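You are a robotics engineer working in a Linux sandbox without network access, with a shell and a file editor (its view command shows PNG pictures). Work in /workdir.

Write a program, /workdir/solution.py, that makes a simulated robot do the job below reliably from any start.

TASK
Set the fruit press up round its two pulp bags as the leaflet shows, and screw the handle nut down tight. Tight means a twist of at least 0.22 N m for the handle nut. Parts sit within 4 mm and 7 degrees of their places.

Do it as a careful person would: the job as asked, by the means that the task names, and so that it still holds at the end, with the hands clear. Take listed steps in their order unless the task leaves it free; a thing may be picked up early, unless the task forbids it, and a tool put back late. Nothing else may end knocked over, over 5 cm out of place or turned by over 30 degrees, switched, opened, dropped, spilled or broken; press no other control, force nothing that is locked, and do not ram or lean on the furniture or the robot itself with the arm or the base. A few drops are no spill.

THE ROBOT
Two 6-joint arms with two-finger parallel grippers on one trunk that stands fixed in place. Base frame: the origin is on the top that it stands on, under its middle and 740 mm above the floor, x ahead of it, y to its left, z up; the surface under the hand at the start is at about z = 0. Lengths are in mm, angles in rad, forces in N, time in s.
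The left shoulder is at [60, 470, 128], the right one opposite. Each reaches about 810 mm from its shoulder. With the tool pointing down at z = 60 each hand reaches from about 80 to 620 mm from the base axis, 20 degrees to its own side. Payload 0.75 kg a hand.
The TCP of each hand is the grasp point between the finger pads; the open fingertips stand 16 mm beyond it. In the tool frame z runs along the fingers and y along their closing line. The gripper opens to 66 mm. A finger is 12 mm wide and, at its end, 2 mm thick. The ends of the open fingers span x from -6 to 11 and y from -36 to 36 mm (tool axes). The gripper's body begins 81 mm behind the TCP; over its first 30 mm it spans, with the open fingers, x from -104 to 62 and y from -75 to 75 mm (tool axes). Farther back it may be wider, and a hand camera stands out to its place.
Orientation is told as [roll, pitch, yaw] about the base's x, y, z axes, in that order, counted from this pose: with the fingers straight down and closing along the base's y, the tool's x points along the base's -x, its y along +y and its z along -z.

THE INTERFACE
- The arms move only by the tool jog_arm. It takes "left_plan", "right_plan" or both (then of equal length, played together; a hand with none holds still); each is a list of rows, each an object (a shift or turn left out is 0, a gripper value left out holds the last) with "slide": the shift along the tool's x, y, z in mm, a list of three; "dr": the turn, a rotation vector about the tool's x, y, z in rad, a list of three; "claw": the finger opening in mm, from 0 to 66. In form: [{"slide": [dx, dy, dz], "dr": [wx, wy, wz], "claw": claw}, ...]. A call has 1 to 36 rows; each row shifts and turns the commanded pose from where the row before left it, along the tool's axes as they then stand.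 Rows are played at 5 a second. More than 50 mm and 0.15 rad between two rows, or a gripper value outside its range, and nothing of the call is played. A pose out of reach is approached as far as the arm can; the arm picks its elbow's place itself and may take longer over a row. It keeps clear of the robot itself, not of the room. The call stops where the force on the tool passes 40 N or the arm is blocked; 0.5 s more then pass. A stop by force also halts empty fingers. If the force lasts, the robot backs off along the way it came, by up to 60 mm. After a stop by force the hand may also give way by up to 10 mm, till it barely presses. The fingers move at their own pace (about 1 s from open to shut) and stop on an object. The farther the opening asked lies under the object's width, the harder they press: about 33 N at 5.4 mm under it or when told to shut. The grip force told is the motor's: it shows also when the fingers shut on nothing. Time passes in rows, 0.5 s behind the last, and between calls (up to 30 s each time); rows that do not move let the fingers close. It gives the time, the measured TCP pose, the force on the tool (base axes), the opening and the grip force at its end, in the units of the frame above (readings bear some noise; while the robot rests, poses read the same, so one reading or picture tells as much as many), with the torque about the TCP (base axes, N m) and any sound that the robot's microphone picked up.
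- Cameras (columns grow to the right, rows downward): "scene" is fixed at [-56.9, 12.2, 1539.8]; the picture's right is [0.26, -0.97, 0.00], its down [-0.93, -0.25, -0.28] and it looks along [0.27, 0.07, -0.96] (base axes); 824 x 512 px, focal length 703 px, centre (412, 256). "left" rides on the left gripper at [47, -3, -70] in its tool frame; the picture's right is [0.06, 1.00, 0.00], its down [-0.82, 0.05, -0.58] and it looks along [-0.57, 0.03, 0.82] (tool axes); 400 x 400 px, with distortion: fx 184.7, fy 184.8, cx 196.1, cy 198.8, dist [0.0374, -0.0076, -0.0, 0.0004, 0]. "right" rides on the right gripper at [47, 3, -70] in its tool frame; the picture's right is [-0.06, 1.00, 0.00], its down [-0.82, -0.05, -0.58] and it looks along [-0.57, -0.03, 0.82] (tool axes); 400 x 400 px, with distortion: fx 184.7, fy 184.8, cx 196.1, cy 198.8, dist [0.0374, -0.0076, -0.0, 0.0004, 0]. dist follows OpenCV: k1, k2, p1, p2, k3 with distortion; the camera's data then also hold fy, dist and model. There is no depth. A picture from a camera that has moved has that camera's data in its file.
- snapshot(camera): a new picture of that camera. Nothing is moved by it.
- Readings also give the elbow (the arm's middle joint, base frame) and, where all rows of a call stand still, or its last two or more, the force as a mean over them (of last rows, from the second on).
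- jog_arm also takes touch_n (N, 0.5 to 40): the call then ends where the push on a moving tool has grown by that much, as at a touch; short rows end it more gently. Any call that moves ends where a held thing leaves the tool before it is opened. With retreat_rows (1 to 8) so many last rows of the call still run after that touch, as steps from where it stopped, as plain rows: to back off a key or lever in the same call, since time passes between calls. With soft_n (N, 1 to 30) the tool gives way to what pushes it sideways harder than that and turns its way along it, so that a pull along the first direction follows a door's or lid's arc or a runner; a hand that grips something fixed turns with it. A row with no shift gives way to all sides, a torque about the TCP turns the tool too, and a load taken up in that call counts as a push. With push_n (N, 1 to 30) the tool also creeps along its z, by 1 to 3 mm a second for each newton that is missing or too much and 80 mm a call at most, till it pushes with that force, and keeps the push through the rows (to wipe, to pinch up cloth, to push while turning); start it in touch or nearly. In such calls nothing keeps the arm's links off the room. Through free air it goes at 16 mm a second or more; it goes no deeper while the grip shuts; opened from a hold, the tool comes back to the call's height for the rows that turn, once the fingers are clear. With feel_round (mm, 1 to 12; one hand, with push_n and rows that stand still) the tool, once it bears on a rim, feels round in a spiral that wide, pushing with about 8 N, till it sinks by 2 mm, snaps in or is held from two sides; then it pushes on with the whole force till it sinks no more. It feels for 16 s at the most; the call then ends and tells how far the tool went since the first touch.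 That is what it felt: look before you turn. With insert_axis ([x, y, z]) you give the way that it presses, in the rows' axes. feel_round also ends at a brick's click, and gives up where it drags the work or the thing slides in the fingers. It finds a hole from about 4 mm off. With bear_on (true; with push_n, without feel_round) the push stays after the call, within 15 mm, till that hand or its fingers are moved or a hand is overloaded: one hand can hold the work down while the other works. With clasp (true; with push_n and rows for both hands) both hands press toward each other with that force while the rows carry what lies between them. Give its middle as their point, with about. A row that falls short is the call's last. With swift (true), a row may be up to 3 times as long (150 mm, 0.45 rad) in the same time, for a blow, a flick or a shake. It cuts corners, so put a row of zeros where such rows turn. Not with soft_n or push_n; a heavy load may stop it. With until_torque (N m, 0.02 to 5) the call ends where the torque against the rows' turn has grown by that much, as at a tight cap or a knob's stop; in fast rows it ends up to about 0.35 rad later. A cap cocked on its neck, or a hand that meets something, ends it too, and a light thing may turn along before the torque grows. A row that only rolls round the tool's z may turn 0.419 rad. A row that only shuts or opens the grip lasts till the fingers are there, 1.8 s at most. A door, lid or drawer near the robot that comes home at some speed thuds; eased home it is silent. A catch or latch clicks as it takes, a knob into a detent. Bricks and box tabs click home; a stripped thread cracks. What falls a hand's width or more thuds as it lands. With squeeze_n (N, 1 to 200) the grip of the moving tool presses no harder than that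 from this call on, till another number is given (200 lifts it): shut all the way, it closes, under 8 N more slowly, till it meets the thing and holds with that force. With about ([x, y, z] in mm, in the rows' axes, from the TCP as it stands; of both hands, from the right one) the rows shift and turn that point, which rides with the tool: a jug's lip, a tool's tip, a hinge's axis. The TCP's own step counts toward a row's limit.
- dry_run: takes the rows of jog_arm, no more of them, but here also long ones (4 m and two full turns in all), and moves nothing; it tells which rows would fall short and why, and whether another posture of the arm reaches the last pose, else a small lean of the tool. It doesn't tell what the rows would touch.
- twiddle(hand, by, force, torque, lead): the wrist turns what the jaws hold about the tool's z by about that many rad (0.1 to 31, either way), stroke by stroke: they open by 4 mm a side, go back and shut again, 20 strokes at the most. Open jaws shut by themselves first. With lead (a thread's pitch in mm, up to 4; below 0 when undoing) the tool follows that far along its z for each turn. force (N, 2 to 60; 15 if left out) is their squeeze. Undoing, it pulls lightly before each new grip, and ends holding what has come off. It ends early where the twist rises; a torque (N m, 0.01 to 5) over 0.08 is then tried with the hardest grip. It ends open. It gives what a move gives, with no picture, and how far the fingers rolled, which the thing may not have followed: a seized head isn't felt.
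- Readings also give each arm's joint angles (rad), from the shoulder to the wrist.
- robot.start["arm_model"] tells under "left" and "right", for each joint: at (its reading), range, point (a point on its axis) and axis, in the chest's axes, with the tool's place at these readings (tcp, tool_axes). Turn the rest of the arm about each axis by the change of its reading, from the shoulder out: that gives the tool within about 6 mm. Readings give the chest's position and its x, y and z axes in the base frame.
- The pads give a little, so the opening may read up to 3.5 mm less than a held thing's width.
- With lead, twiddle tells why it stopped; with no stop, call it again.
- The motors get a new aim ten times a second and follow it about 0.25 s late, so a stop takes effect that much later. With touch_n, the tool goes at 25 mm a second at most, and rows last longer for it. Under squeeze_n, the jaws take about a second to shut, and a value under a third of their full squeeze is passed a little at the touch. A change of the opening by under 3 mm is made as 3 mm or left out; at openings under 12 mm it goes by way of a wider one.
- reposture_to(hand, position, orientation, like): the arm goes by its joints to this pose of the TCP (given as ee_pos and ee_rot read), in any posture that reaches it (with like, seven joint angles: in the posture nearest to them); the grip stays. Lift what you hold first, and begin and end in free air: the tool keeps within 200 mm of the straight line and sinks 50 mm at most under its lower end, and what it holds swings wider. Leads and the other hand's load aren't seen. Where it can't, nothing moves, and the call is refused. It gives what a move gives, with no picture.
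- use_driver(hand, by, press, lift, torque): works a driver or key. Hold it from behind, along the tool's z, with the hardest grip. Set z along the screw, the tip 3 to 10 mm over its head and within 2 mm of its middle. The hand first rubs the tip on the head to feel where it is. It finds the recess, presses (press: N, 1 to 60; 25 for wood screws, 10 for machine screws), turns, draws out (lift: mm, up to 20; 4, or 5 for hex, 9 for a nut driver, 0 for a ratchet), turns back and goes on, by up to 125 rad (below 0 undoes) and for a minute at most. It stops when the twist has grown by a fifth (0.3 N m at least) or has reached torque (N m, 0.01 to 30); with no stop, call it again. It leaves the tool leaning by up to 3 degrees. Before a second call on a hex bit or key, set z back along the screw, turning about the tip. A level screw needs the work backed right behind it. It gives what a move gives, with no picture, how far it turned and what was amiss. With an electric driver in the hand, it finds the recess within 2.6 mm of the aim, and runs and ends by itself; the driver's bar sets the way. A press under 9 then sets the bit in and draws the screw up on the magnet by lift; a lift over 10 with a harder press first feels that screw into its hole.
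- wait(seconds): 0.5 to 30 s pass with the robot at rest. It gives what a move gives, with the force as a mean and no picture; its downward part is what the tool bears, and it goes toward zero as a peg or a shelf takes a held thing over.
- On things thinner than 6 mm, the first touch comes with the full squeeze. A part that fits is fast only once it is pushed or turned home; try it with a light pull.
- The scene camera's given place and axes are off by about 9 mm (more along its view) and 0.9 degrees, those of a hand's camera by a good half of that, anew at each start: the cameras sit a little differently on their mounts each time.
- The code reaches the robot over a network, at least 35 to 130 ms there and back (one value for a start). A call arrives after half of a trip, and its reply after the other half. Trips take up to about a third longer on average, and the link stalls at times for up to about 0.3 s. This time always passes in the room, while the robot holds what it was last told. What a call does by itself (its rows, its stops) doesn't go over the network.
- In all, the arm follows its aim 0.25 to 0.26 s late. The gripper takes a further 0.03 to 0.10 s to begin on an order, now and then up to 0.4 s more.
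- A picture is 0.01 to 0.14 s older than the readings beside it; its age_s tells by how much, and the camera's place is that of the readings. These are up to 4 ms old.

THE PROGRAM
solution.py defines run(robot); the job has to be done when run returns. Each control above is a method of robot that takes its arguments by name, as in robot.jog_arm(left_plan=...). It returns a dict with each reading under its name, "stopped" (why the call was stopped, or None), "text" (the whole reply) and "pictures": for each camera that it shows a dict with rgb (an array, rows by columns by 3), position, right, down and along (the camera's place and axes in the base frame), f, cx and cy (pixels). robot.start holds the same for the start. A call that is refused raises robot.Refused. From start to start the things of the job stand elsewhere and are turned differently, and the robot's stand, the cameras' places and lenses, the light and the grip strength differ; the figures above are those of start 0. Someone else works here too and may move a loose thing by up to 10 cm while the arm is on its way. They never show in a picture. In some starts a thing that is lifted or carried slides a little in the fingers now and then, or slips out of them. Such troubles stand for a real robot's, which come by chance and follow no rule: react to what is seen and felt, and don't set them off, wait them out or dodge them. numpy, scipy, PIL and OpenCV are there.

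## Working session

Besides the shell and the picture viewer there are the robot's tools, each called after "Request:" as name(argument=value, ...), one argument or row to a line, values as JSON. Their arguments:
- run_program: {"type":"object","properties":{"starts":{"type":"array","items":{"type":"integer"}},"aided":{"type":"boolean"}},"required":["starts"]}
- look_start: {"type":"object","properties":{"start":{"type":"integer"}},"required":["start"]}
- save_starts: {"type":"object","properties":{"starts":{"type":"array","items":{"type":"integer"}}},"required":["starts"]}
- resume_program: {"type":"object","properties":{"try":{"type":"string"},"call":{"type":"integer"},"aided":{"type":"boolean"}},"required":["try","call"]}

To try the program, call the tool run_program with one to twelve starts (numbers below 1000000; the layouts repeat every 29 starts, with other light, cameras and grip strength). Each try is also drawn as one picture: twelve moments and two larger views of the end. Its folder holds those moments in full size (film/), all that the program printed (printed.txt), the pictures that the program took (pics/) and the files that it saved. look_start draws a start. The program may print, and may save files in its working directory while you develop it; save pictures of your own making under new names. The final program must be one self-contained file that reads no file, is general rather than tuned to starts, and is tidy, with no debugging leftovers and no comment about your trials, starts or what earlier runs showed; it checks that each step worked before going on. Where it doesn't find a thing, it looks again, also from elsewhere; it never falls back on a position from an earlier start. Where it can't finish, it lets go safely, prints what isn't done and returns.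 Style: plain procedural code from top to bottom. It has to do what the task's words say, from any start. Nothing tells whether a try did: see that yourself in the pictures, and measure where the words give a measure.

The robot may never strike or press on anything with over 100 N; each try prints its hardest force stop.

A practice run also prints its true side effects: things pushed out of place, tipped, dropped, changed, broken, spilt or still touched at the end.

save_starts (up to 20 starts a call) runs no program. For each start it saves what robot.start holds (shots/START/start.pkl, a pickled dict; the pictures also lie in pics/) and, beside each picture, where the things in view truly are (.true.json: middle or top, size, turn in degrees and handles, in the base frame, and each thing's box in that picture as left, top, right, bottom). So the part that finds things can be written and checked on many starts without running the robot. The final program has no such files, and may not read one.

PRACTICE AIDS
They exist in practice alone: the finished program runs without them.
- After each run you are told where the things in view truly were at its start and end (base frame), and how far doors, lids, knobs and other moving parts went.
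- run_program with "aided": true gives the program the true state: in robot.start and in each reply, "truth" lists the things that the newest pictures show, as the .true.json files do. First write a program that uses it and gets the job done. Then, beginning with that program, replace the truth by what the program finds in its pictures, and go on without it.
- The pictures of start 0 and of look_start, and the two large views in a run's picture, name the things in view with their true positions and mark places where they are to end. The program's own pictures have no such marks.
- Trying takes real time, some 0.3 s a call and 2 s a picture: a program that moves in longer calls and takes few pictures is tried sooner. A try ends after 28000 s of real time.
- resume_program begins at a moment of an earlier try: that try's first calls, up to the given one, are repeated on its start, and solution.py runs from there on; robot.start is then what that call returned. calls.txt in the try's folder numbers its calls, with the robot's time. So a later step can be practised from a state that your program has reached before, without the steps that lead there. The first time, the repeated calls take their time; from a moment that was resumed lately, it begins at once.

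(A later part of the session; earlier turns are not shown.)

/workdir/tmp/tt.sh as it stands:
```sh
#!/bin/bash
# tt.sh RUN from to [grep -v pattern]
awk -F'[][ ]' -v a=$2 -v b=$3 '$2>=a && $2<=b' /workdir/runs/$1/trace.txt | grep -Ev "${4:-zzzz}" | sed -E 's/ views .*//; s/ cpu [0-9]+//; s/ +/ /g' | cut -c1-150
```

Request:
run_program(
  starts=[52,55,36,35],
)

```text
start 52: the program ran to its end; ended at 985 s after 516 calls; force stops 7, the hardest at 47 N; side effects: none; picture: runs/021_start52/film.png
truly, at the start (base frame, mm): press base middle [380.0, 106.0, 124.0], turned -88.0 degrees; cage floor middle [288.0, 339.0, 12.0], turned -81.0 degrees; oak stave middle [557.0, 197.0, 60.0], turned -58.0 degrees; oak stave middle [710.0, 353.0, 60.0], turned -142.0 degrees; oak stave middle [411.0, 344.0, 60.0], turned -120.0 degrees; oak stave middle [700.0, 229.0, 60.0], turned 64.0 degrees; oak stave middle [728.0, 458.0, 60.0], turned -84.0 degrees; oak stave middle [504.0, 618.0, 60.0], turned 98.0 degrees; oak stave middle [373.0, 469.0, 60.0], turned -87.0 degrees; oak stave middle [507.0, 394.0, 68.0], turned 125.0 degrees; cage hoop middle [236.0, 555.0, 9.0], turned -98.0 degrees; pulp bag middle [518.0, -91.0, 46.0], turned -122.0 degrees; half-moon board middle [307.0, -228.0, 20.0], turned -111.0 degrees; press block middle [290.0, -84.0, 17.0], turned 137.0 degrees; pulp bag middle [525.0, -313.0, 46.0], turned -124.0 degrees; half-moon board middle [132.0, -223.0, 20.0], turned -78.0 degrees
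truly, at the end (base frame, mm): press base middle [380.0, 106.0, 124.0], turned -88.0 degrees; cage floor middle [386.0, 106.0, 62.0], turned -87.0 degrees; oak stave middle [557.0, 197.0, 60.0], turned -58.0 degrees; oak stave middle [389.0, 39.0, 116.0], turned -179.0 degrees; oak stave middle [320.0, 102.0, 116.0], turned 93.0 degrees; oak stave middle [700.0, 229.0, 60.0], turned 64.0 degrees; oak stave middle [728.0, 458.0, 60.0], turned -84.0 degrees; oak stave middle [383.0, 172.0, 116.0], turned 3.0 degrees; oak stave middle [431.0, 155.0, 116.0], turned -42.0 degrees; oak stave middle [131.0, 221.0, 60.0], turned 149.0 degrees; cage hoop middle [236.0, 555.0, 9.0], turned -98.0 degrees; pulp bag middle [416.0, 108.0, 102.0], turned -88.0 degrees; half-moon board middle [307.0, -228.0, 20.0], turned -111.0 degrees; press block middle [290.0, -84.0, 17.0], turned 137.0 degrees; pulp bag middle [354.0, 105.0, 102.0], turned 91.0 degrees; half-moon board middle [132.0, -223.0, 20.0], turned -78.0 degrees
[53 126s] map 22 cpu 49 st 0.30
[217] a stave is no longer as it was.
[361] a stave does not go down into its place.
[409] a stave does not go down into its place.
[419] the left arm was stopped in row 2 (left hand): the force on the tool pas
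[430] the left arm was stopped in row 2 (left hand): the force on the tool pas
[439] the left arm was stopped in row 2 (left hand): the force on the tool pas
[451] the left arm was stopped in row 2 (left hand): the force on the tool pas
[477] the left arm was stopped in row 1 (left hand): the force on the tool pas
[485] the left arm was stopped in row 3 (left hand): the force on the tool pas
[497] the left arm was stopped in row 1 (left hand): the force on the tool pas
[513] a stave is no longer as it was.
Not done: placing the stave, placing the hoop, placing the board, placing the block, placing the plate, placing the washer, placing the nut, tightening the nut.
[516 985s] END cpu 89 MB 272

start 55: the program ran to its end; ended at 1565 s after 850 calls; force stops 0; side effects: none; picture: runs/021_start55/film.png
truly, at the start (base frame, mm): press base middle [408.0, 100.0, 124.0], turned -90.0 degrees; cage floor middle [325.0, 325.0, 12.0], turned -90.0 degrees; oak stave middle [716.0, 403.0, 60.0], turned -110.0 degrees; oak stave middle [681.0, 322.0, 60.0], turned -30.0 degrees; oak stave middle [152.0, 160.0, 60.0], turned -171.0 degrees; oak stave middle [465.0, 243.0, 60.0], turned 174.0 degrees; oak stave middle [471.0, 637.0, 60.0], turned -60.0 degrees; oak stave middle [615.0, 316.0, 60.0], turned 88.0 degrees; oak stave middle [603.0, 188.0, 60.0], turned 142.0 degrees; oak stave middle [583.0, 102.0, 60.0], turned 165.0 degrees; cage hoop middle [322.0, 560.0, 9.0], turned -23.0 degrees; pulp bag middle [681.0, 137.0, 46.0], turned -64.0 degrees; half-moon board middle [452.0, -122.0, 20.0], turned -88.0 degrees; press block middle [448.0, -276.0, 17.0], turned 11.0 degrees; pulp bag middle [553.0, -93.0, 46.0], turned -124.0 degrees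; half-moon board middle [311.0, -129.0, 20.0], turned 170.0 degrees
truly, at the end (base frame, mm): press base middle [408.0, 100.0, 124.0], turned -90.0 degrees; cage floor middle [413.0, 100.0, 62.0], turned -91.0 degrees; oak stave middle [479.0, 100.0, 116.0], turned -90.0 degrees; oak stave middle [460.0, 146.0, 116.0], turned -46.0 degrees; oak stave middle [366.0, 147.0, 116.0], turned 45.0 degrees; oak stave middle [346.0, 101.0, 116.0], turned 89.0 degrees; oak stave middle [412.0, 34.0, 116.0], turned 178.0 degrees; oak stave middle [413.0, 167.0, 116.0], turned 1.0 degrees; oak stave middle [365.0, 53.0, 116.0], turned 133.0 degrees; cage hoop middle [413.0, 99.0, 159.0], turned 90.0 degrees; half-moon board middle [442.0, 99.0, 168.0], turned -92.0 degrees; press block middle [412.0, 74.0, 181.0], turned -90.0 degrees; half-moon board middle [383.0, 100.0, 168.0], turned 88.0 degrees; press block middle [413.0, 126.0, 181.0], turned -90.0 degrees; bridge piece middle [413.0, 100.0, 209.0], turned 89.0 degrees; thrust collar middle [413.0, 99.0, 226.0], turned 75.0 degrees
[53 126s] map 22 cpu 48 
[427] a board is no longer as it was.
[847 1558s] tighten 0.44
The press is set up and its nut is tight.
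[850 1565s] END cpu 120 MB 421

start 36: the program ran to its end; ended at 1928 s after 957 calls; force stops 0; side effects: none; picture: runs/021_start36/film.png
truly, at the start (base frame, mm): press base middle [410.0, 93.0, 124.0], turned -84.0 degrees; cage floor middle [250.0, 333.0, 12.0], turned 174.0 degrees; oak stave middle [658.0, 442.0, 60.0], turned -64.0 degrees; oak stave middle [395.0, 495.0, 60.0], turned -14.0 degrees; oak stave middle [210.0, 197.0, 60.0], turned 146.0 degrees; oak stave middle [624.0, 279.0, 60.0], turned 130.0 degrees; oak stave middle [610.0, 446.0, 60.0], turned -119.0 degrees; oak stave middle [385.0, 355.0, 60.0], turned -74.0 degrees; oak stave middle [625.0, 507.0, 60.0], turned 134.0 degrees; oak stave middle [586.0, 131.0, 60.0], turned -119.0 degrees; cage hoop middle [232.0, 589.0, 9.0], turned -10.0 degrees; pulp bag middle [533.0, -104.0, 46.0], turned -97.0 degrees; half-moon board middle [440.0, -117.0, 20.0], turned -99.0 degrees; press block middle [234.0, -133.0, 17.0], turned 112.0 degrees; pulp bag middle [500.0, -257.0, 46.0], turned 155.0 degrees; half-moon board middle [464.0, -381.0, 20.0], turned 174.0 degrees
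truly, at the end (base frame, mm): press base middle [410.0, 93.0, 124.0], turned -84.0 degrees; cage floor middle [415.0, 93.0, 62.0], turned 94.0 degrees; oak stave middle [481.0, 99.0, 116.0], turned -86.0 degrees; oak stave middle [458.0, 144.0, 116.0], turned -40.0 degrees; oak stave middle [349.0, 88.0, 116.0], turned 96.0 degrees; oak stave middle [364.0, 136.0, 116.0], turned 51.0 degrees; oak stave middle [372.0, 43.0, 116.0], turned 140.0 degrees; oak stave middle [409.0, 160.0, 116.0], turned 4.0 degrees; oak stave middle [420.0, 27.0, 116.0], turned -177.0 degrees; cage hoop middle [415.0, 94.0, 159.0], turned 96.0 degrees; half-moon board middle [445.0, 98.0, 168.0], turned -83.0 degrees; press block middle [417.0, 69.0, 181.0], turned 96.0 degrees; pulp bag middle [446.0, 96.0, 102.0], turned -84.0 degrees; half-moon board middle [385.0, 92.0, 168.0], turned 95.0 degrees; press block middle [413.0, 120.0, 181.0], turned 96.0 degrees; bridge piece middle [414.0, 94.0, 209.0], turned 97.0 degrees
[53 129s] map 22 cpu 47 ba 0.38
[257] a stave is no longer as it was.
[499] a hoop does not sit right.
[571] the grip on a board missed.
[954 1921s] tighten 0.41
The press is set up and its nut is tight.
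[957 1928s] END cpu 141 MB 267

start 35: the program ran to its end; ended at 1469 s after 762 calls; force stops 0; side effects: none; picture: runs/021_start35/film.png
truly, at the start (base frame, mm): press base middle [395.0, -100.0, 124.0], turned -90.0 degrees; cage floor middle [288.0, 128.0, 12.0], turned -173.0 degrees; oak stave middle [693.0, 7.0, 60.0], turned 48.0 degrees; oak stave middle [505.0, 414.0, 60.0], turned 9.0 degrees; oak stave middle [623.0, -56.0, 60.0], turned 117.0 degrees; oak stave middle [565.0, -136.0, 60.0], turned -140.0 degrees; oak stave middle [418.0, 109.0, 60.0], turned -77.0 degrees; oak stave middle [634.0, 112.0, 60.0], turned -114.0 degrees; oak stave middle [604.0, 320.0, 60.0], turned 140.0 degrees; oak stave middle [599.0, 196.0, 60.0], turned -100.0 degrees; cage hoop middle [245.0, 370.0, 9.0], turned 30.0 degrees; pulp bag middle [546.0, -495.0, 46.0], turned 116.0 degrees; half-moon board middle [451.0, -322.0, 20.0], turned -81.0 degrees; press block middle [187.0, -52.0, 17.0], turned 172.0 degrees; pulp bag middle [344.0, -516.0, 46.0], turned 141.0 degrees; half-moon board middle [447.0, -473.0, 20.0], turned -92.0 degrees
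truly, at the end (base frame, mm): press base middle [395.0, -100.0, 124.0], turned -90.0 degrees; cage floor middle [400.0, -101.0, 62.0], turned 91.0 degrees; oak stave middle [400.0, -34.0, 116.0], turned 0.0 degrees; oak stave middle [353.0, -54.0, 116.0], turned 46.0 degrees; oak stave middle [353.0, -148.0, 116.0], turned 136.0 degrees; oak stave middle [400.0, -167.0, 116.0], turned -180.0 degrees; oak stave middle [447.0, -53.0, 116.0], turned -44.0 degrees; oak stave middle [447.0, -147.0, 116.0], turned -135.0 degrees; oak stave middle [333.0, -101.0, 116.0], turned 91.0 degrees; oak stave middle [466.0, -101.0, 116.0], turned -90.0 degrees; cage hoop middle [400.0, -100.0, 159.0], turned 91.0 degrees; half-moon board middle [370.0, -99.0, 168.0], turned 89.0 degrees; press block middle [400.0, -125.0, 181.0], turned -90.0 degrees; pulp bag middle [369.0, -100.0, 102.0], turned 89.0 degrees; half-moon board middle [430.0, -101.0, 168.0], turned -92.0 degrees; press block middle [401.0, -75.0, 181.0], turned -92.0 degrees
[53 128s] map 22 cpu 45 
[353] the grip on a stave missed.
[759 1461s] tighten 0.49
The press is set up and its nut is tight.
[762 1469s] END cpu 112 MB 369
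```

```bash
cd /workdir; grep -n "====\|RECOVER" runs/021_start52/trace.txt | cut -c1-170; tmp/tt.sh 021_start52 312 365 "route|settle"
```

```text
4:[53 126] RECOVER None None
5:[53 126] ==== MOVE 1 floor left press usual tilt 30/30 w 56 from [290. 340.  12.] to [387. 106.  50.] lift [ 0.  0. 38.] cpu 49
37:[77 202] ==== MOVE 2 bag right press usual tilt 70/70 w 39 from [520. -93.  46.] to [418. 107.  56.] lift [ 0.  0. 38.] cpu 51
78:[108 246] ==== MOVE 3 bag right table usual tilt 10/10 w 41 from [ 526. -316.   46.] to [130. 100.   0.] lift [ 0.  0. 38.] cpu 53
114:[138 291] ==== MOVE 4 bag left press usual tilt 30/30 w 39 from [131. 101.  46.] to [355. 105.  56.] lift [ 0.  0. 38.] cpu 54
152:[166 335] ==== MOVE 5 stave left press usual tilt 20/20 w 42 from [375. 471.  60.] to [432. 155.  56.] lift [ 0.  0. 38.] cpu 56
182:[187 368] ==== MOVE 6 stave left press usual tilt 20/20 w 42 from [413. 345.  60.] to [320. 103.  56.] lift [ 0.  0. 38.] cpu 58
217:[213 404] ==== MOVE 7 stave left press usual tilt 30/30 w 9 from [511. 621.  60.] to [389.  40.  56.] lift [ 0.  0. 38.] cpu 59
224:[217 419] RECOVER [405.44 -45.33 174.12] Mishap: a stave is no longer as it was.
274:[251 528] ==== MOVE 8 stave left press usual tilt 40/40 w 9 from [508. 620.  60.] to [384. 172.  56.] lift [ 0.  0. 38.] cpu 68
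306:[274 566] ==== MOVE 9 stave left press usual tilt 50/50 w 9 from [714. 354.  60.] to [389.  40.  56.] lift [ 0.  0. 38.] cpu 70
346:[304 610] ==== MOVE 10 stave left press usual tilt 30/30 w 9 from [518. 398.  68.] to [338. 151.  56.] lift [ 0.  0. 38.] cpu 72
417:[361 717] RECOVER [340.58 152.26 185.61] Mishap: a stave does not go down into its place.
422:[364 720] ==== MOVE 10 stave left table held tilt 27/26 w 10 from [314. 166. 147.] to [130. 250.   0.] lift [ 0.  0. 38.] cpu 75
477:[409 812] RECOVER [125.49 241.22 114.4 ] Mishap: a stave does not go down into its place.
482:[412 815] ==== MOVE 10 stave left table held tilt 24/25 w 10 from [134. 255. 118.] to [280. 325.   0.] lift [ 0.  0. 38.] cpu 77
490:[419 829] RECOVER [285.45 336.79 113.42] Mishap: the left arm was stopped in row 2 (left hand): the force on th
494:[421 831] ==== MOVE 10 stave left table held tilt 24/23 w 10 from [282. 324. 108.] to [355. 375.   0.] lift [ 0.  0. 38.] cpu 79
505:[430 849] RECOVER [360.26 361.68 114.12] Mishap: the left arm was stopped in row 2 (left hand): the force on th
509:[432 851] ==== MOVE 10 stave left table held tilt 23/25 w 10 from [356. 379. 107.] to [205. 325.   0.] lift [ 0.  0. 38.] cpu 80
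518:[439 861] RECOVER [200.85 317.63 113.89] Mishap: the left arm was stopped in row 2 (left hand): the force on th
522:[441 863] ==== MOVE 10 stave left table held tilt 25/25 w 10 from [212. 325. 109.] to [180. 175.   0.] lift [ 0.  0. 38.] cpu 82
534:[451 889] RECOVER [190.18 183.08 113.85] Mishap: the left arm was stopped in row 2 (left hand): the force on th
538:[453 890] ==== MOVE 10 stave left table held tilt 24/24 w 10 from [178. 173. 108.] to [205. 225.   0.] lift [ 0.  0. 38.] cpu 83
565:[477 912] RECOVER [213.26 214.51 114.06] Mishap: the left arm was stopped in row 1 (left hand): the force on th
569:[479 914] ==== MOVE 10 stave left table held tilt 27/29 w 10 from [199. 222. 118.] to [130. 200.   0.] lift [ 0.  0. 38.] cpu 85
577:[485 927] RECOVER [117.72 199.93 114.  ] Mishap: the left arm was stopped in row 3 (left hand): the force on th
581:[487 929] ==== MOVE 10 stave left table held tilt 29/30 w 10 from [135. 199. 106.] to [130. 125.   0.] lift [ 0.  0. 38.] cpu 86
593:[497 956] RECOVER [138.76 109.55 114.7 ] Mishap: the left arm was stopped in row 1 (left hand): the force on th
597:[499 958] ==== MOVE 10 stave left table held tilt 31/35 w 10 from [128. 126.  93.] to [130. 225.   0.] lift [ 0.  0. 38.] cpu 88
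[312 637] travel True left err 3.3
[314 637] fit (-3.7 1.4 4.9 | -2.7 -0.6 -7.5) sup 0.54 n 327
[315 640] glide 11 err [-0.3 0.7 -0.9] F [ 0.2 -0.8 0.7] Tz -0.01
[316 642] glide 30 err [0.3 0.3 0.4] F [-2.9 2.6 -0.2] Tz 0.03
[318 642] fit (1.6 -0.8 -1.6 | 2.5 0.9 5.2) sup 0.59 n 314
[319 644] glide 6 err [-0.8 -0.4 0.1] F [-1.5 3.3 -1.4] Tz -0.01
[321 644] fit (-0.4 -0.7 -1.7 | -0.1 0.1 -0.7) sup 0.61 n 308
[322 645] glide 2 err [-1.1 0.9 0.4] F [-0.4 3.1 -2.3] Tz -0.01
[323 646] glide 1 err [ 1.6 -0.8 -0.1] F [ 0.3 0.8 -0.6] Tz 0.06
[324 647] glide 1 err [ 1. -0.9 -0.1] F [ 1.5 -2.2 -0.4] Tz -0.06
[325 647] glide 1 err [-1.6 0.5 -0.2] F [ 1.4 -3.3 0.2] Tz 0.00
[326 648] glide 1 err [-1.6 0. 0.3] F [ 1.9 -4.4 0.5] Tz 0.04
[327 649] glide 1 err [0.4 0.3 0. ] F [ 1.3 -3.1 0.1] Tz 0.06
[328 650] glide 9 err [ 2.4 -0.2 4.8] F [-1.1 -1.4 12.1] Tz 0.04
[329 651] glide 4 err [1.2 0.3 4.2] F [-0.5 -1.6 14.6] Tz 0.04
[330 657] jiggle z 72.8
[331 663] jiggle z 72.8
[331 663] lower False (-1.8 -1.8 16.6 | -0.0 1.2 -0.0)
[332 664] glide 5 err [ 1.8 0.5 -4.2] F [-0.9 3.7 2. ] Tz -0.03
[333 664] glide 4 err [-4.7 -0.5 -3.6] F [ 0.4 -0.3 -2.6] Tz -0.03
[334 665] glide 5 err [ 0.7 0.3 -0.4] F [ 1.3 -1.6 -0.2] Tz 0.05
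[336 665] fit (-0.8 0.1 -0.4 | 0.3 0.3 -0.9) sup 0.61 n 337
[337 667] glide 1 err [0.1 0.8 0.7] F [-1.9 3.3 -1.4] Tz -0.04
[338 668] glide 9 err [-0.3 0.7 0.2] F [ 0.1 -0.7 1.6] Tz 0.01
[339 669] glide 9 err [ 1.7 -1.1 8.1] F [-1.6 -1.2 16.7] Tz -0.05
[340 675] jiggle z 67.7
[341 681] jiggle z 67.6
[341 681] lower False (-1.2 2.7 11.4 | 0.1 1.0 -0.5)
[342 682] glide 10 err [-0.4 -0.1 -8.6] F [-1.4 2.1 0.2] Tz -0.06
[343 683] glide 8 err [1.9 2.8 0.9] F [ 0.8 -2.1 -1.4] Tz 0.04
[344 684] glide 3 err [-0. 0.4 -0.7] F [ 1.2 -3.9 -0.3] Tz 0.02
[346 684] fit (1.0 -1.3 1.5 | -1.4 -0.5 0.2) sup 0.55 n 312
[347 685] glide 1 err [ 0. -0.1 0.5] F [ 2.5 -3.7 1.1] Tz -0.01
[348 686] glide 9 err [-0.7 1.2 1.2] F [-0.6 -1.4 6.4] Tz -0.03
[349 688] glide 8 err [ 2.3 -2.6 7.4] F [-1. -1.4 15.4] Tz 0.01
[350 693] jiggle z 69.5
[351 699] jiggle z 69.3
[351 699] lower False (-1.0 3.8 13.1 | -0.0 1.0 -0.5)
[352 700] glide 9 err [-1.7 -0.7 -7.6] F [-2.6 2.5 -0.5] Tz -0.06
[353 701] glide 7 err [ 2.5 3.1 -0.7] F [ 1.1 -1.1 -1.7] Tz -0.05
[354 702] glide 4 err [ 0.6 0.9 -0.2] F [ 1.7 -3.4 0.9] Tz 0.01
[356 702] fit (-0.1 -0.4 1.3 | -1.1 0.2 0.1) sup 0.55 n 313
[357 703] glide 1 err [-0.2 0.8 -0.6] F [ 1.3 -1.6 -0.8] Tz 0.05
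[358 704] glide 1 err [-0.7 0.2 -0.8] F [ 0.9 -1.6 -2.2] Tz 0.03
[359 705] glide 9 err [ 3. -2.1 8.2] F [-1.5 -1.4 13.5] Tz 0.04
[360 711] jiggle z 75.5
[361 717] jiggle z 75.4
[361 717] lower False (-2.8 -0.7 19.2 | 0.1 0.9 0.3)
[361 717] RECOVER [340.58 152.26 185.61] Mishap: a stave does not go down into its place.
[362 718] glide 2 err [ 1.6 -0.8 -1.7] F [-0.4 1.9 2.3] Tz 0.02
[363 720] glide 32 err [-2.8 0.6 -3.1] F [ 2.1 -2.5 0. ] Tz -0.03
[364 720] seek_load (1.9 -0.6 -2.9 | -0.1 -0.8 0.7)
[364 720] fit (-0.9 -0.1 0.1 | -1.1 -0.4 -1.0) sup 0.58 n 215
[364 720] ==== MOVE 10 stave left table held tilt 27/26 w 10 from [314. 166. 147.] to [130. 250. 0.] lift [ 0. 0. 38.]
[365 728] travel True right err 5.2
```

View /workdir/runs/021_start52/film.png

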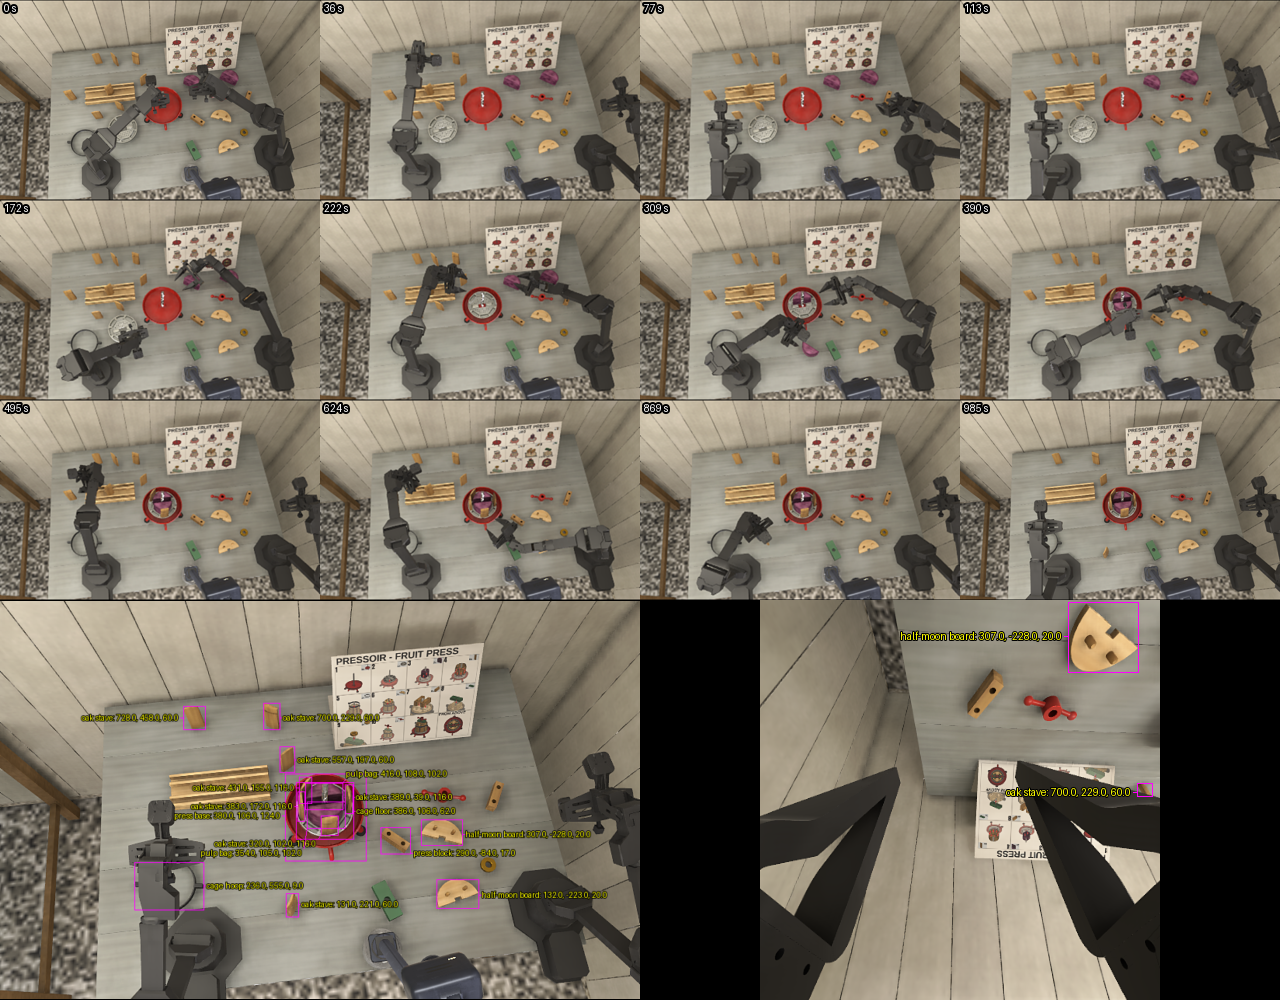

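```bash
cd /workdir && tmp/tt.sh 021_start52 304 314 "route|settle"; cat dev/pics.py | head -30; python dev/pics.py 021_start52 1 3 305-321; cat tmp/b1.py | head -40; cat dev/replay.py
```

```text
[304 610] CHECK (1.3 0.6 -0.0 | -0.1 -0.1 -0.6) sup 0.75 n 338
[304 610] fill 0.97 1.7
[304 610] seated (1.3 0.6 -0.0 | -0.1 -0.1 -0.6)
[304 610] ==== MOVE 10 stave left press usual tilt 30/30 w 9 from [518. 398. 68.] to [338. 151. 56.] lift [ 0. 0. 38.]
[305 617] travel True left err 3.1
[306 624] travel True right err 5.5
[307 624] locate (-5.0 0.7 0.2 | 0.0 0.1 -6.1) merit 0.31
[308 626] glide 51 err [-2.9 -1.4 1.5] F [0.2 0.3 0.8] Tz -0.06
[309 628] glide 22 err [-0.5 -0.6 -1.5] F [-0.2 -0.1 1. ] Tz -0.07
[310 628] fingers left 0 -> 12.0
[311 630] glide 38 err [-1.4 0.8 -0.9] F [ 0.5 0.4 -2.6] Tz 0.02
[312 637] travel True left err 3.3
[314 637] fit (-3.7 1.4 4.9 | -2.7 -0.6 -7.5) sup 0.54 n 327
import sys,pickle,cv2,numpy as np
def readlog(d):
    f=open(f'/workdir/runs/{d}/log.pkl','rb');L=[]
    while True:
        try: L.append(pickle.load(f))
        except EOFError: return L
def sheet(d,calls,f=1,cols=4,out='/workdir/tmp/a.png',box=None):
    L=readlog(d);ims=[]
    for c in calls:
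        n,kw,r=L[c]
        if n!='snapshot': continue
        im=cv2.imdecode(r['pictures'][kw['camera']]['rgb'],1)[...,::-1].copy()
        if box: im=im[box[1]:box[3],box[0]:box[2]]
        im=cv2.resize(im,None,fx=f,fy=f,interpolation=cv2.INTER_CUBIC if f>=1 else cv2.INTER_AREA)
        ims.append(cv2.putText(im,f'{c} {kw["camera"]}',(5,15),0,.5,(0,255,255)))
    while len(ims)%cols: ims.append(ims[0]*0)
    cv2.imwrite(out,np.vstack([np.hstack(ims[i:i+cols]) for i in range(0,len(ims),cols)]))
if __name__=='__main__':
    calls=[]
    for a in sys.argv[4:]:
        calls+=list(range(int(a.split('-')[0]),int(a.split('-')[1])+1)) if '-' in a else [int(a)]
    sheet(sys.argv[1],calls,float(sys.argv[2]),int(sys.argv[3]))
import sys;sys.path.insert(0,'dev')
from replay import *
m=module('020_start30');globals().update({k:v for k,v in vars(m).items() if k[0]!='_' and k not in('print','End','states')})
for s in sys.argv[1:]:
  d='020_start'+s;L=readlog(d);T=open(f'runs/{d}/trace.txt').read().split('\n')
  for f,c in states(d,'??_board'):
    w=load_state(f,Replay(L,c));mv=m.plan_move(w)
    if not mv or mv.goal!='press': continue
    V=[];ftp=m.fit_to_press
    def f2(w,v,*a): ftp(w,v,*a);V[:]=v
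    def low(w,arm,seat):
        b=arm.load;now=b.pose;b.pose=tool_pose(V[0].arm,V[0].joints)@arm.grip;was=b.pose
        marks=press_parts(w)
        for t in marks:
            if t.kind=='stave': t.doubt=spread(.5,.5,.3,.6,1.5,1)
            if t.kind=='hoop': t.doubt=spread(1,1,.3,.3,.3,1)
        for sp in ((4,2.5),(2,2)): adjust(V,[b]+marks,w.things,sp,V[0])
        b.pose=now@inv(was)@b.pose
        P=inv(seat@shift(-29.5));o=[];sk=apply(b.pose,b.shape.skin)
        for t in marks:
            if t.kind=='stave':
                a=round(heading(P@t.pose)/DEG/45)*45
                if abs(a)<=90:
                    top=apply(inv(w.tray)@t.pose,np.array([[-6.5,0,120.]]))[0]
                    loc=apply(inv(t.pose),sk*(1,1,0)+(0,0,w.tray[Z,3]+127));loc=loc[abs(loc[:,1])<21]
                    o.append((a,'%d:r%.1f g%.1f'%(a,norm(top[:2]),-6.5-loc[:,0].max())))
        k=[i for i,l in enumerate(T) if l.startswith('[%d '%(w.robot.c+1))][0];res=[]
        for l in T[k:]:
            if 'jiggle' in l: res.append(l.split()[-1])
            if 'lower' in l: res.append(l.split()[3]);break
        e=pose_step(P@b.pose@shift(-29.5));g=inv(seat)@arm.tool
        print(s,w.robot.c,'err',e[:2].round(1),'peg %+.0f close %.0f'%(g[1,3],np.degrees(np.arctan2(g[1,1],g[0,1]))%180),*[x for _,x in sorted(o)],'=>',*res,flush=True);raise End
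    m.fit_to_press,lw,m.lower=f2,m.lower,low
    try: m.carry_out(w,mv)
    except (End,RuntimeError): pass
    m.fit_to_press,m.lower=ftp,lw
"""Replays a logged try through that try's own solution.py from a saved state."""
import pickle,glob,sys,types,cv2,re,numpy as np
class End(Exception): pass
def module(d):
    m=types.ModuleType('old');sys.modules['old']=m
    exec(compile(open(f'/workdir/runs/{d}/solution.py').read(),'old','exec'),m.__dict__);m.tr=m.say=lambda *a:None;return m
def readlog(d):
    f=open(f'/workdir/runs/{d}/log.pkl','rb');L=[]
    while True:
        try: L.append(pickle.load(f))
        except EOFError: return L
class Replay:
    Refused=End
    def __init__(s,L,c): s.L,s.c=L,c
    def __getattr__(s,name):
        def call(**kw):
            s.c+=1
            if s.c>=len(s.L) or s.L[s.c][0]!=name: raise End(s.c)
            r=dict(s.L[s.c][2]);r['pictures']={k:dict(p,rgb=cv2.imdecode(p['rgb'],1)) for k,p in r['pictures'].items()};return r
        return call
def states(d,pat):
    return [(f,int(re.search(r'_c(\d+)',f)[1])) for f in sorted(glob.glob(f'/workdir/runs/{d}/state_{pat}_c*.pkl'))]
```

View /workdir/tmp/a.png

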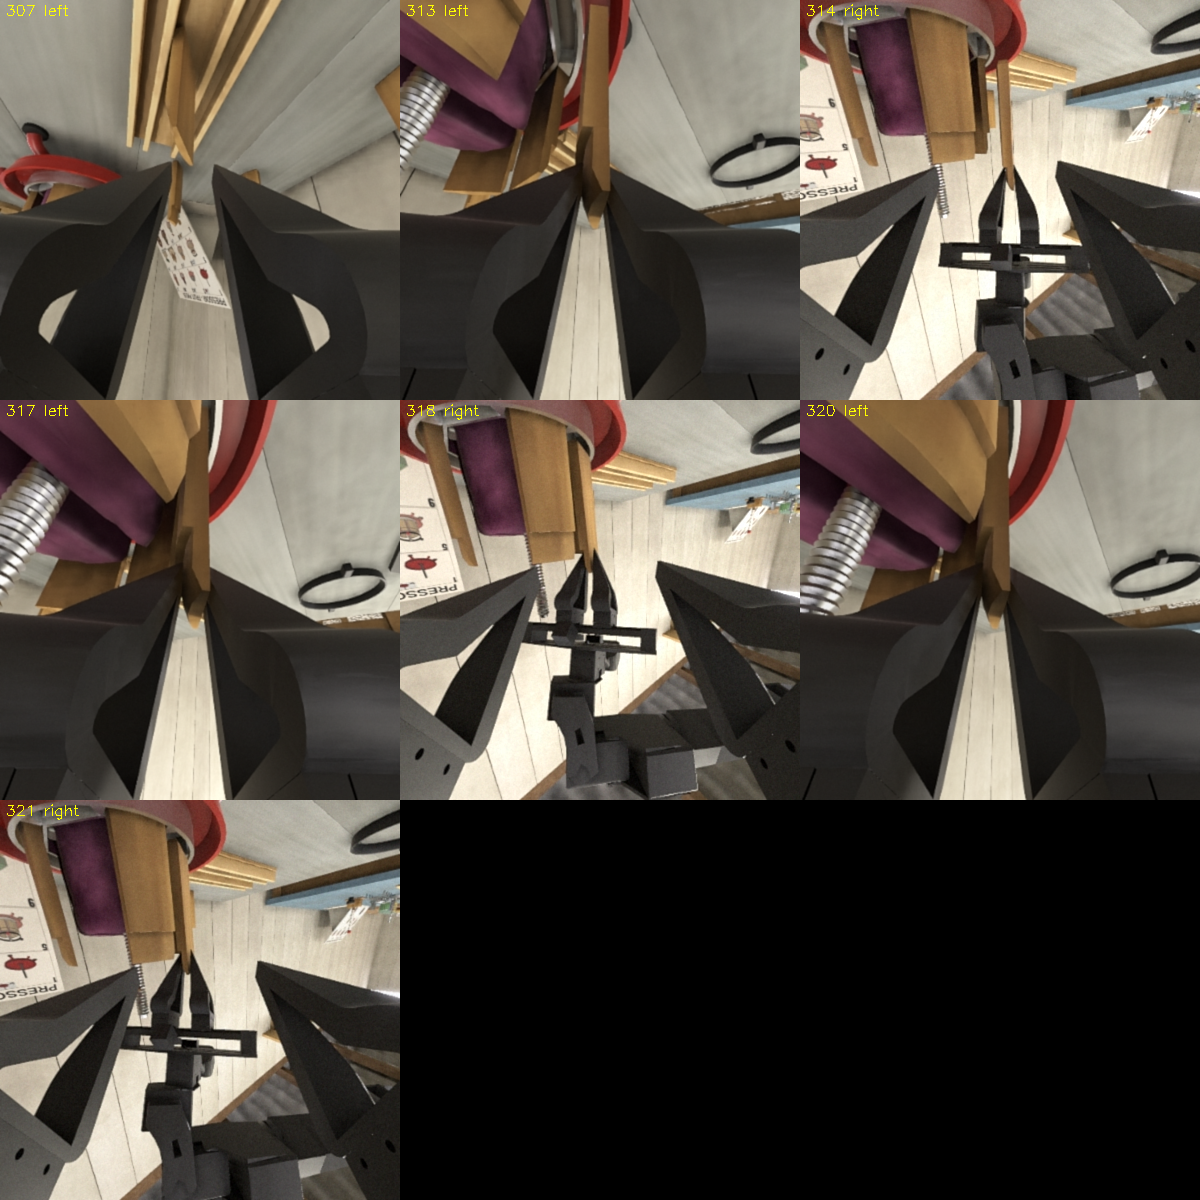

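```bash
cd /workdir && cat src/50_search.py; cat tmp/w7.py
```

```text
# ---------------------------------------------------------------- searching the table

CELL = 4.0
LEVELS = np.array([5, 13, 21, 31, 44, 60, 82, 108.0])
LEAST_MERIT = 0.27
NOTHING = 5000.0


def depth_of(view, things):
    """For each pixel, how far the nearest of these things is; they come out a little too wide."""
    depth = np.full(np.array(view.near.shape) // 2, NOTHING, np.float32)
    for thing in things:
        points = apply(inv(view.pose) @ thing.pose, thing.shape.skin)
        pixels = (project(view.lens, points) + 0.5) / 2
        inside = ((pixels >= 0) & (pixels < depth.shape[::-1])).all(1) & (points[:, Z] > 20)
        np.minimum.at(depth, tuple(pixels[inside].astype(int).T[::-1]), points[inside, Z].astype(np.float32))
    return cv2.erode(depth, np.ones((3, 3))).repeat(2, 0).repeat(2, 1)


def texture(view):
    """How busy the picture is round each pixel, from 0 to 1."""
    contrast = cv2.morphologyEx(view.rgb[..., 1], cv2.MORPH_GRADIENT, np.ones((5, 5)))
    return ramp(contrast / view.white[1] - 0.2, 0.25)


def colour_volume(w, views, kinds):
    """For each cell above the table, the share of the views that see a kind's colour there.

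    Where a view shows a known thing of that colour, it has no say.
    """
    colours = sorted({w.shapes[kind].colour for kind in kinds})
    xs, ys = np.arange(30, 830, CELL), np.arange(-720, 740, CELL)
    cells = np.stack(np.meshgrid(xs, ys, LEVELS, indexing="ij"), -1).astype(np.float32)
    cells = cells.reshape(len(xs), -1, 3)
    tallies = np.zeros((len(colours), 2) + cells.shape[:2], np.float32)
    for view in views:
        image = view.rgb.astype(np.float32)
        points = apply(inv(view.pose).astype(np.float32), cells)
        pixels, clear = in_sight(view, points)
        weight = clear * np.clip((800 - norm(points, axis=-1)) / 400, 0, 1)
        for (votes, total), colour, match in zip(tallies, colours, likeness(colours, image, view.white)):
            if colour == "grey":
                match = match * texture(view)
            known = depth_of(view, [thing for thing in w.things if thing.shape.colour == colour])
            voice = weight * (sample(cv2.dilate(known, np.ones((3, 3))), pixels) >= NOTHING)
            votes += voice * sample(match.astype(np.float32), pixels)
            total += voice
    shares = (tallies[:, 0] / (tallies[:, 1] + 0.15)).reshape(len(colours), len(xs), len(ys), -1)
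    return Record(xs=xs, ys=ys, shares=dict(zip(colours, shares)))


def template(shape, pose):
    """What the colour volume should hold round a thing: weights, level by level, summing to 0."""
    half = int((shape.radius + norm(shape.middle[:2])) / CELL) + 6
    cells = np.stack(np.meshgrid(*[np.arange(-half, half + 1) * CELL] * 2, indexing="ij"), -1)
    skin = apply(pose, shape.skin)
    size = int(half * CELL + 260) // 2
    share = np.zeros((len(LEVELS),) + cells.shape[:2], np.float32)
    for slant in -arc(0.8, np.pi / 3 if shape.colour == "pale" else np.pi * 5 / 6, 6):
        shadow = np.zeros((2 * size, 2 * size), np.float32)
        spots = np.round((skin[:, :2] - skin[:, 2:] * slant) / 2).astype(int) + size
        shadow[spots[:, Y], spots[:, X]] = 1
        shadow = cv2.morphologyEx(shadow, cv2.MORPH_CLOSE, np.ones((3, 3)))
        share += [sample(shadow, (cells - z * slant) / 2 + size) / 6 for z in LEVELS]
    core = share ** 4
    around = cv2.dilate((core.max(0) > 0.5).astype(np.uint8), np.ones((9, 9)))
    halo = (1 - share) ** 4 * around * (LEVELS < skin[:, Z].max() + 30)[:, None, None]
    return core / core.sum() - halo / halo.sum()


def candidates(volume, shape, poses, count):
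    """The places where the volume looks most like the thing in one of these poses, best first."""
    shares = np.ascontiguousarray(np.moveaxis(volume.shares[shape.colour], -1, 0))
    scores = np.array([sum(cv2.filter2D(level, -1, weights, borderType=cv2.BORDER_CONSTANT)
                           for level, weights in zip(shares, template(shape, pose)) if weights.any())
                       for pose in poses])
    best = scores.max(0)
    peaks = np.argwhere((best == cv2.dilate(best, np.ones((9, 9)))) & (best > 0.03))
    peaks = peaks[np.argsort(-best[tuple(peaks.T)])[:count]]
    return [shift(volume.xs[i], volume.ys[j]) @ poses[scores[:, i, j].argmax()] for i, j in peaks]


def make_thing(w, kind, pose, doubt=None):
    return Record(kind=kind, shape=w.shapes[kind], pose=pose, doubt=doubt, held=False,
                  placed=False, sure=True, regrips=0, support=0.0, points_seen=0, merit=0.0)


def of_kind(w, kind):
    return [thing for thing in w.things if thing.kind == kind]


def forget(w, thing):
    w.things = [item for item in w.things if item is not thing]


def middle_of(thing):
    return apply(thing.pose, thing.shape.middle)[0]


def resting_doubt(pose, distance, degrees, height=0.01):
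    """Uncertainty of a thing that may shift and turn on what it rests on."""
    level = pose[:3, :3].T
    return block_diag(level, level) @ spread(distance, distance, height, height / 3, height / 3,
                                             degrees)


def some_points(shape, pose, count=60):
    return apply(pose, shape.skin[::len(shape.skin) // count])


def points_round(spot):
    return np.vstack([circle(radius, 25, 12, spot[:2]) for radius in (30, 80, 130)])


def views_of(views, points, count):
    """The views that show most of these points, and from nearest by."""
    seen = [apply(inv(view.pose), points) for view in views]
    worth = np.array([(in_sight(view, spots)[1] / norm(spots, axis=1) ** 2).sum()
                      for view, spots in zip(views, seen)])
    return [views[k] for k in np.argsort(-worth)[:count] if worth[k] > 0]


def filling(views, thing, scene):
    """The share of the thing's visible skin that has its colour, and how much of it is visible."""
    skin = some_points(thing.shape, thing.pose, 150)
    others, matches = [item for item in scene if item is not thing], [np.zeros(0)]
    for view in views:
        points = apply(inv(view.pose), skin)
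        pixels, clear = in_sight(view, points)
        clear[clear] = ~hidden(view, points[clear], others)
        rgb = sample(view.rgb, pixels + circle(1, 0, 4)[:, None, :2])[:, clear].astype(np.float32)
        matches.append(likeness([thing.shape.colour], rgb, view.white)[0].max(0))
    matches = np.concatenate(matches)
    return matches.sum() / (len(matches) + 1), len(matches) / len(skin)


def merit_of(w, views, thing):
    """How well a fitted thing agrees with the views in edges and colour, from 0 to 1."""
    return thing.support * filling(views, thing, w.things)[0] * min(1, thing.points_seen / 150)


def overlaps(thing, others):
    """Whether the thing would share its room with another."""
    skin = apply(thing.pose, thing.shape.skin[::5])
    for other in others:
        local = apply(inv(other.pose), skin)
        inside = ((local > other.shape.low - 4) & (local < other.shape.high + 4)).all(1).mean()
        if inside > (0.15 if other.kind == thing.kind else 0.45):
            return True
    return False


def best_fit(w, views, kind, guesses, slack=4):
    """The thing of this kind that fits the views best, starting from each guess of its pose."""
    views = views_of(views, some_points(w.shapes[kind], guesses[0]), 9)
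    trials = [make_thing(w, kind, pose, resting_doubt(pose, slack, 12)) for pose in guesses]
    for spans, keep in (((slack + 3, 4), 3), ((3, 2), 1)):
        for trial in trials:
            adjust(views, [trial], w.things + [trial], spans, free_views=False)
        trials = sorted(trials, key=lambda trial: -trial.support)[:keep]
    trials[0].merit = merit_of(w, views, trials[0])
    return trials[0]


def standing(pose):
    """Whether a thing stands upright on the table or in the rack."""
    return pose[Z, Z] > 0.995 and pose[Z, 3] < RACK_FLOOR + 5


def rack_slots(w, pose):
    """If this pose is over the rack, poses along the nearest of its lanes."""
    for rack in of_kind(w, "rack"):
        x, y, _ = apply(inv(rack.pose), pose[:3, 3])[0]
        if abs(x) < 54 and abs(y) < 148:
            lane = 34.2 * np.round(x / 34.2).clip(-1, 1)
            return list(rack.pose @ shift(lane, y + np.array([0, -10, 10]), RACK_FLOOR))
    return []


def grounded(w, pose):
    """The nearest pose that stands upright on the table or in the rack."""
    return shift(*pose[:2, 3], RACK_FLOOR if rack_slots(w, pose) else 0) @ turn(Z, heading(pose))


def look_alikes(kind, pose):
    """This pose of a thing, and others that are easily mistaken for it."""
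    if kind == "stave" and standing(pose):
        return [pose, *pose @ shift(np.array([0, -4, -8])) @ turn(Z, np.pi)]
    return [pose]


def guesses_near(w, kind, pose):
    """Poses to start fitting from, for a thing that the colour volume puts about here."""
    if kind == "leaflet":
        return pose @ shift(y=np.arange(-180, 181, 15))
    step = {"base": 15, "floor": 15, "hoop": 15, "bag": 60, "stave": 60}.get(kind, 180)
    spins = turn(Z, np.arange(0, KINDS[kind].period, step) * DEG)
    if kind != "stave":
        return pose @ spins
    slots = [slot @ turn(Z, angle) for slot in rack_slots(w, pose) for angle in (0, np.pi)]
    return [*grounded(w, pose) @ spins, *slots]


def missing(w):
    return [kind for kind, entry in KINDS.items() if len(of_kind(w, kind)) < entry.count]


def standing_fits(w, views, volume, kind, slack=4):
    """Fits for the missing things of this kind, where the volume hints that they stand; best first."""
    wanted = KINDS[kind].count - len(of_kind(w, kind))
    fixed = kind in ("rack", "leaflet")
    yaws = np.arange(-12, 13, 4) if fixed else np.arange(0, KINDS[kind].period, 30)
    spots = [pose for pose in candidates(volume, w.shapes[kind], turn(Z, yaws * DEG), 30)
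             if not overlaps(make_thing(w, kind, pose), w.things)]
    found = [best_fit(w, views, kind, guesses_near(w, kind, pose), slack)
             for pose in spots[:2 * wanted + (10 if kind == "stave" else 3)]]
    return sorted(found, key=lambda thing: -thing.merit)


def discover(w, views, kinds, slack=4):
    """Adds the missing things of these kinds to the scene, as far as the views show them standing."""
    volume = colour_volume(w, views, kinds) if kinds else None
    for kind in kinds:
        for thing in standing_fits(w, views, volume, kind, slack):
            if kind in missing(w) and thing.merit > LEAST_MERIT / 2 and not overlaps(thing, w.things):
                pose = grounded(w, thing.pose) if kind == "stave" else thing.pose
                thing = best_fit(w, views, kind, look_alikes(kind, pose), 2)
                if thing.merit > LEAST_MERIT:
                    w.things.append(thing)


def recalibrate(w, views, spans, slack):
    """Fits the arms' joint offsets, mounts and stands so that all views agree on the things."""
    for thing in w.things:
        thing.doubt = resting_doubt(thing.pose, slack, 3)
    fit = adjust(views, w.things, w.things, spans, calibrate=True)
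    for arm in w.arms:
        error = fit.unknowns[fit.slots[arm.name]]
        arm.errors = arm.errors + error
        arm.offsets = JOINT_DOUBT * arm.errors[:6]
        arm.mount = step_pose(MOUNT_DOUBT @ error[6:12]) @ arm.mount
        arm.stand = arm.stand @ step_pose(STAND_DOUBT @ error[12:])
    for view in views:
        view.pose = tool_pose(view.arm, view.joints) @ view.arm.mount


def map_table(w, views):
    """Finds the press, calibrates the arms on it and on the bulky things, then finds the rest."""
    balance_white(w, views)
    volume = colour_volume(w, views, ["base"])
    spots = candidates(volume, w.shapes["base"], [np.eye(4)], 1)
    if not spots:
        return
    w.things = [make_thing(w, "base", spots[0])]
    for spans in ((30, 20), (16, 10), (8, 5)):
        recalibrate(w, views, spans, 15)
    guesses = guesses_near(w, "base", w.things.pop().pose)
    w.things = [best_fit(w, views, "base", guesses)]
    recalibrate(w, views, (6, 4), 10)
    discover(w, views, ("rack", "bag", "plate", "floor"), 8)
    for spans in ((10, 6), (5, 3)):
        recalibrate(w, views, spans, 10)
    w.things = of_kind(w, "base") + of_kind(w, "rack")
    for spans in ((5, 3), (3, 2)):
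        discover(w, views, missing(w))
        recalibrate(w, views, spans, 6)
    recalibrate(w, views, (2, 2), 6)
    w.tray = of_kind(w, "base")[0].pose @ shift(z=49)
import sys;sys.path.insert(0,'dev')
from logs import *
prog.say=lambda *a:None
for d in sys.argv[1:]:
    s=int(d.split('start')[1]);t=time.time()
    if d<'010': L=pickle.load(open(f'runs/{d}/log.pkl','rb'));w=world(L);V=views(w,L)
    else: L=readlog(d,True);w=world_from(L);V=views_from(w,L,range(54))
    map_table(w,V);print(d,round(time.time()-t),compare(w,s%29)[0],flush=True)
```

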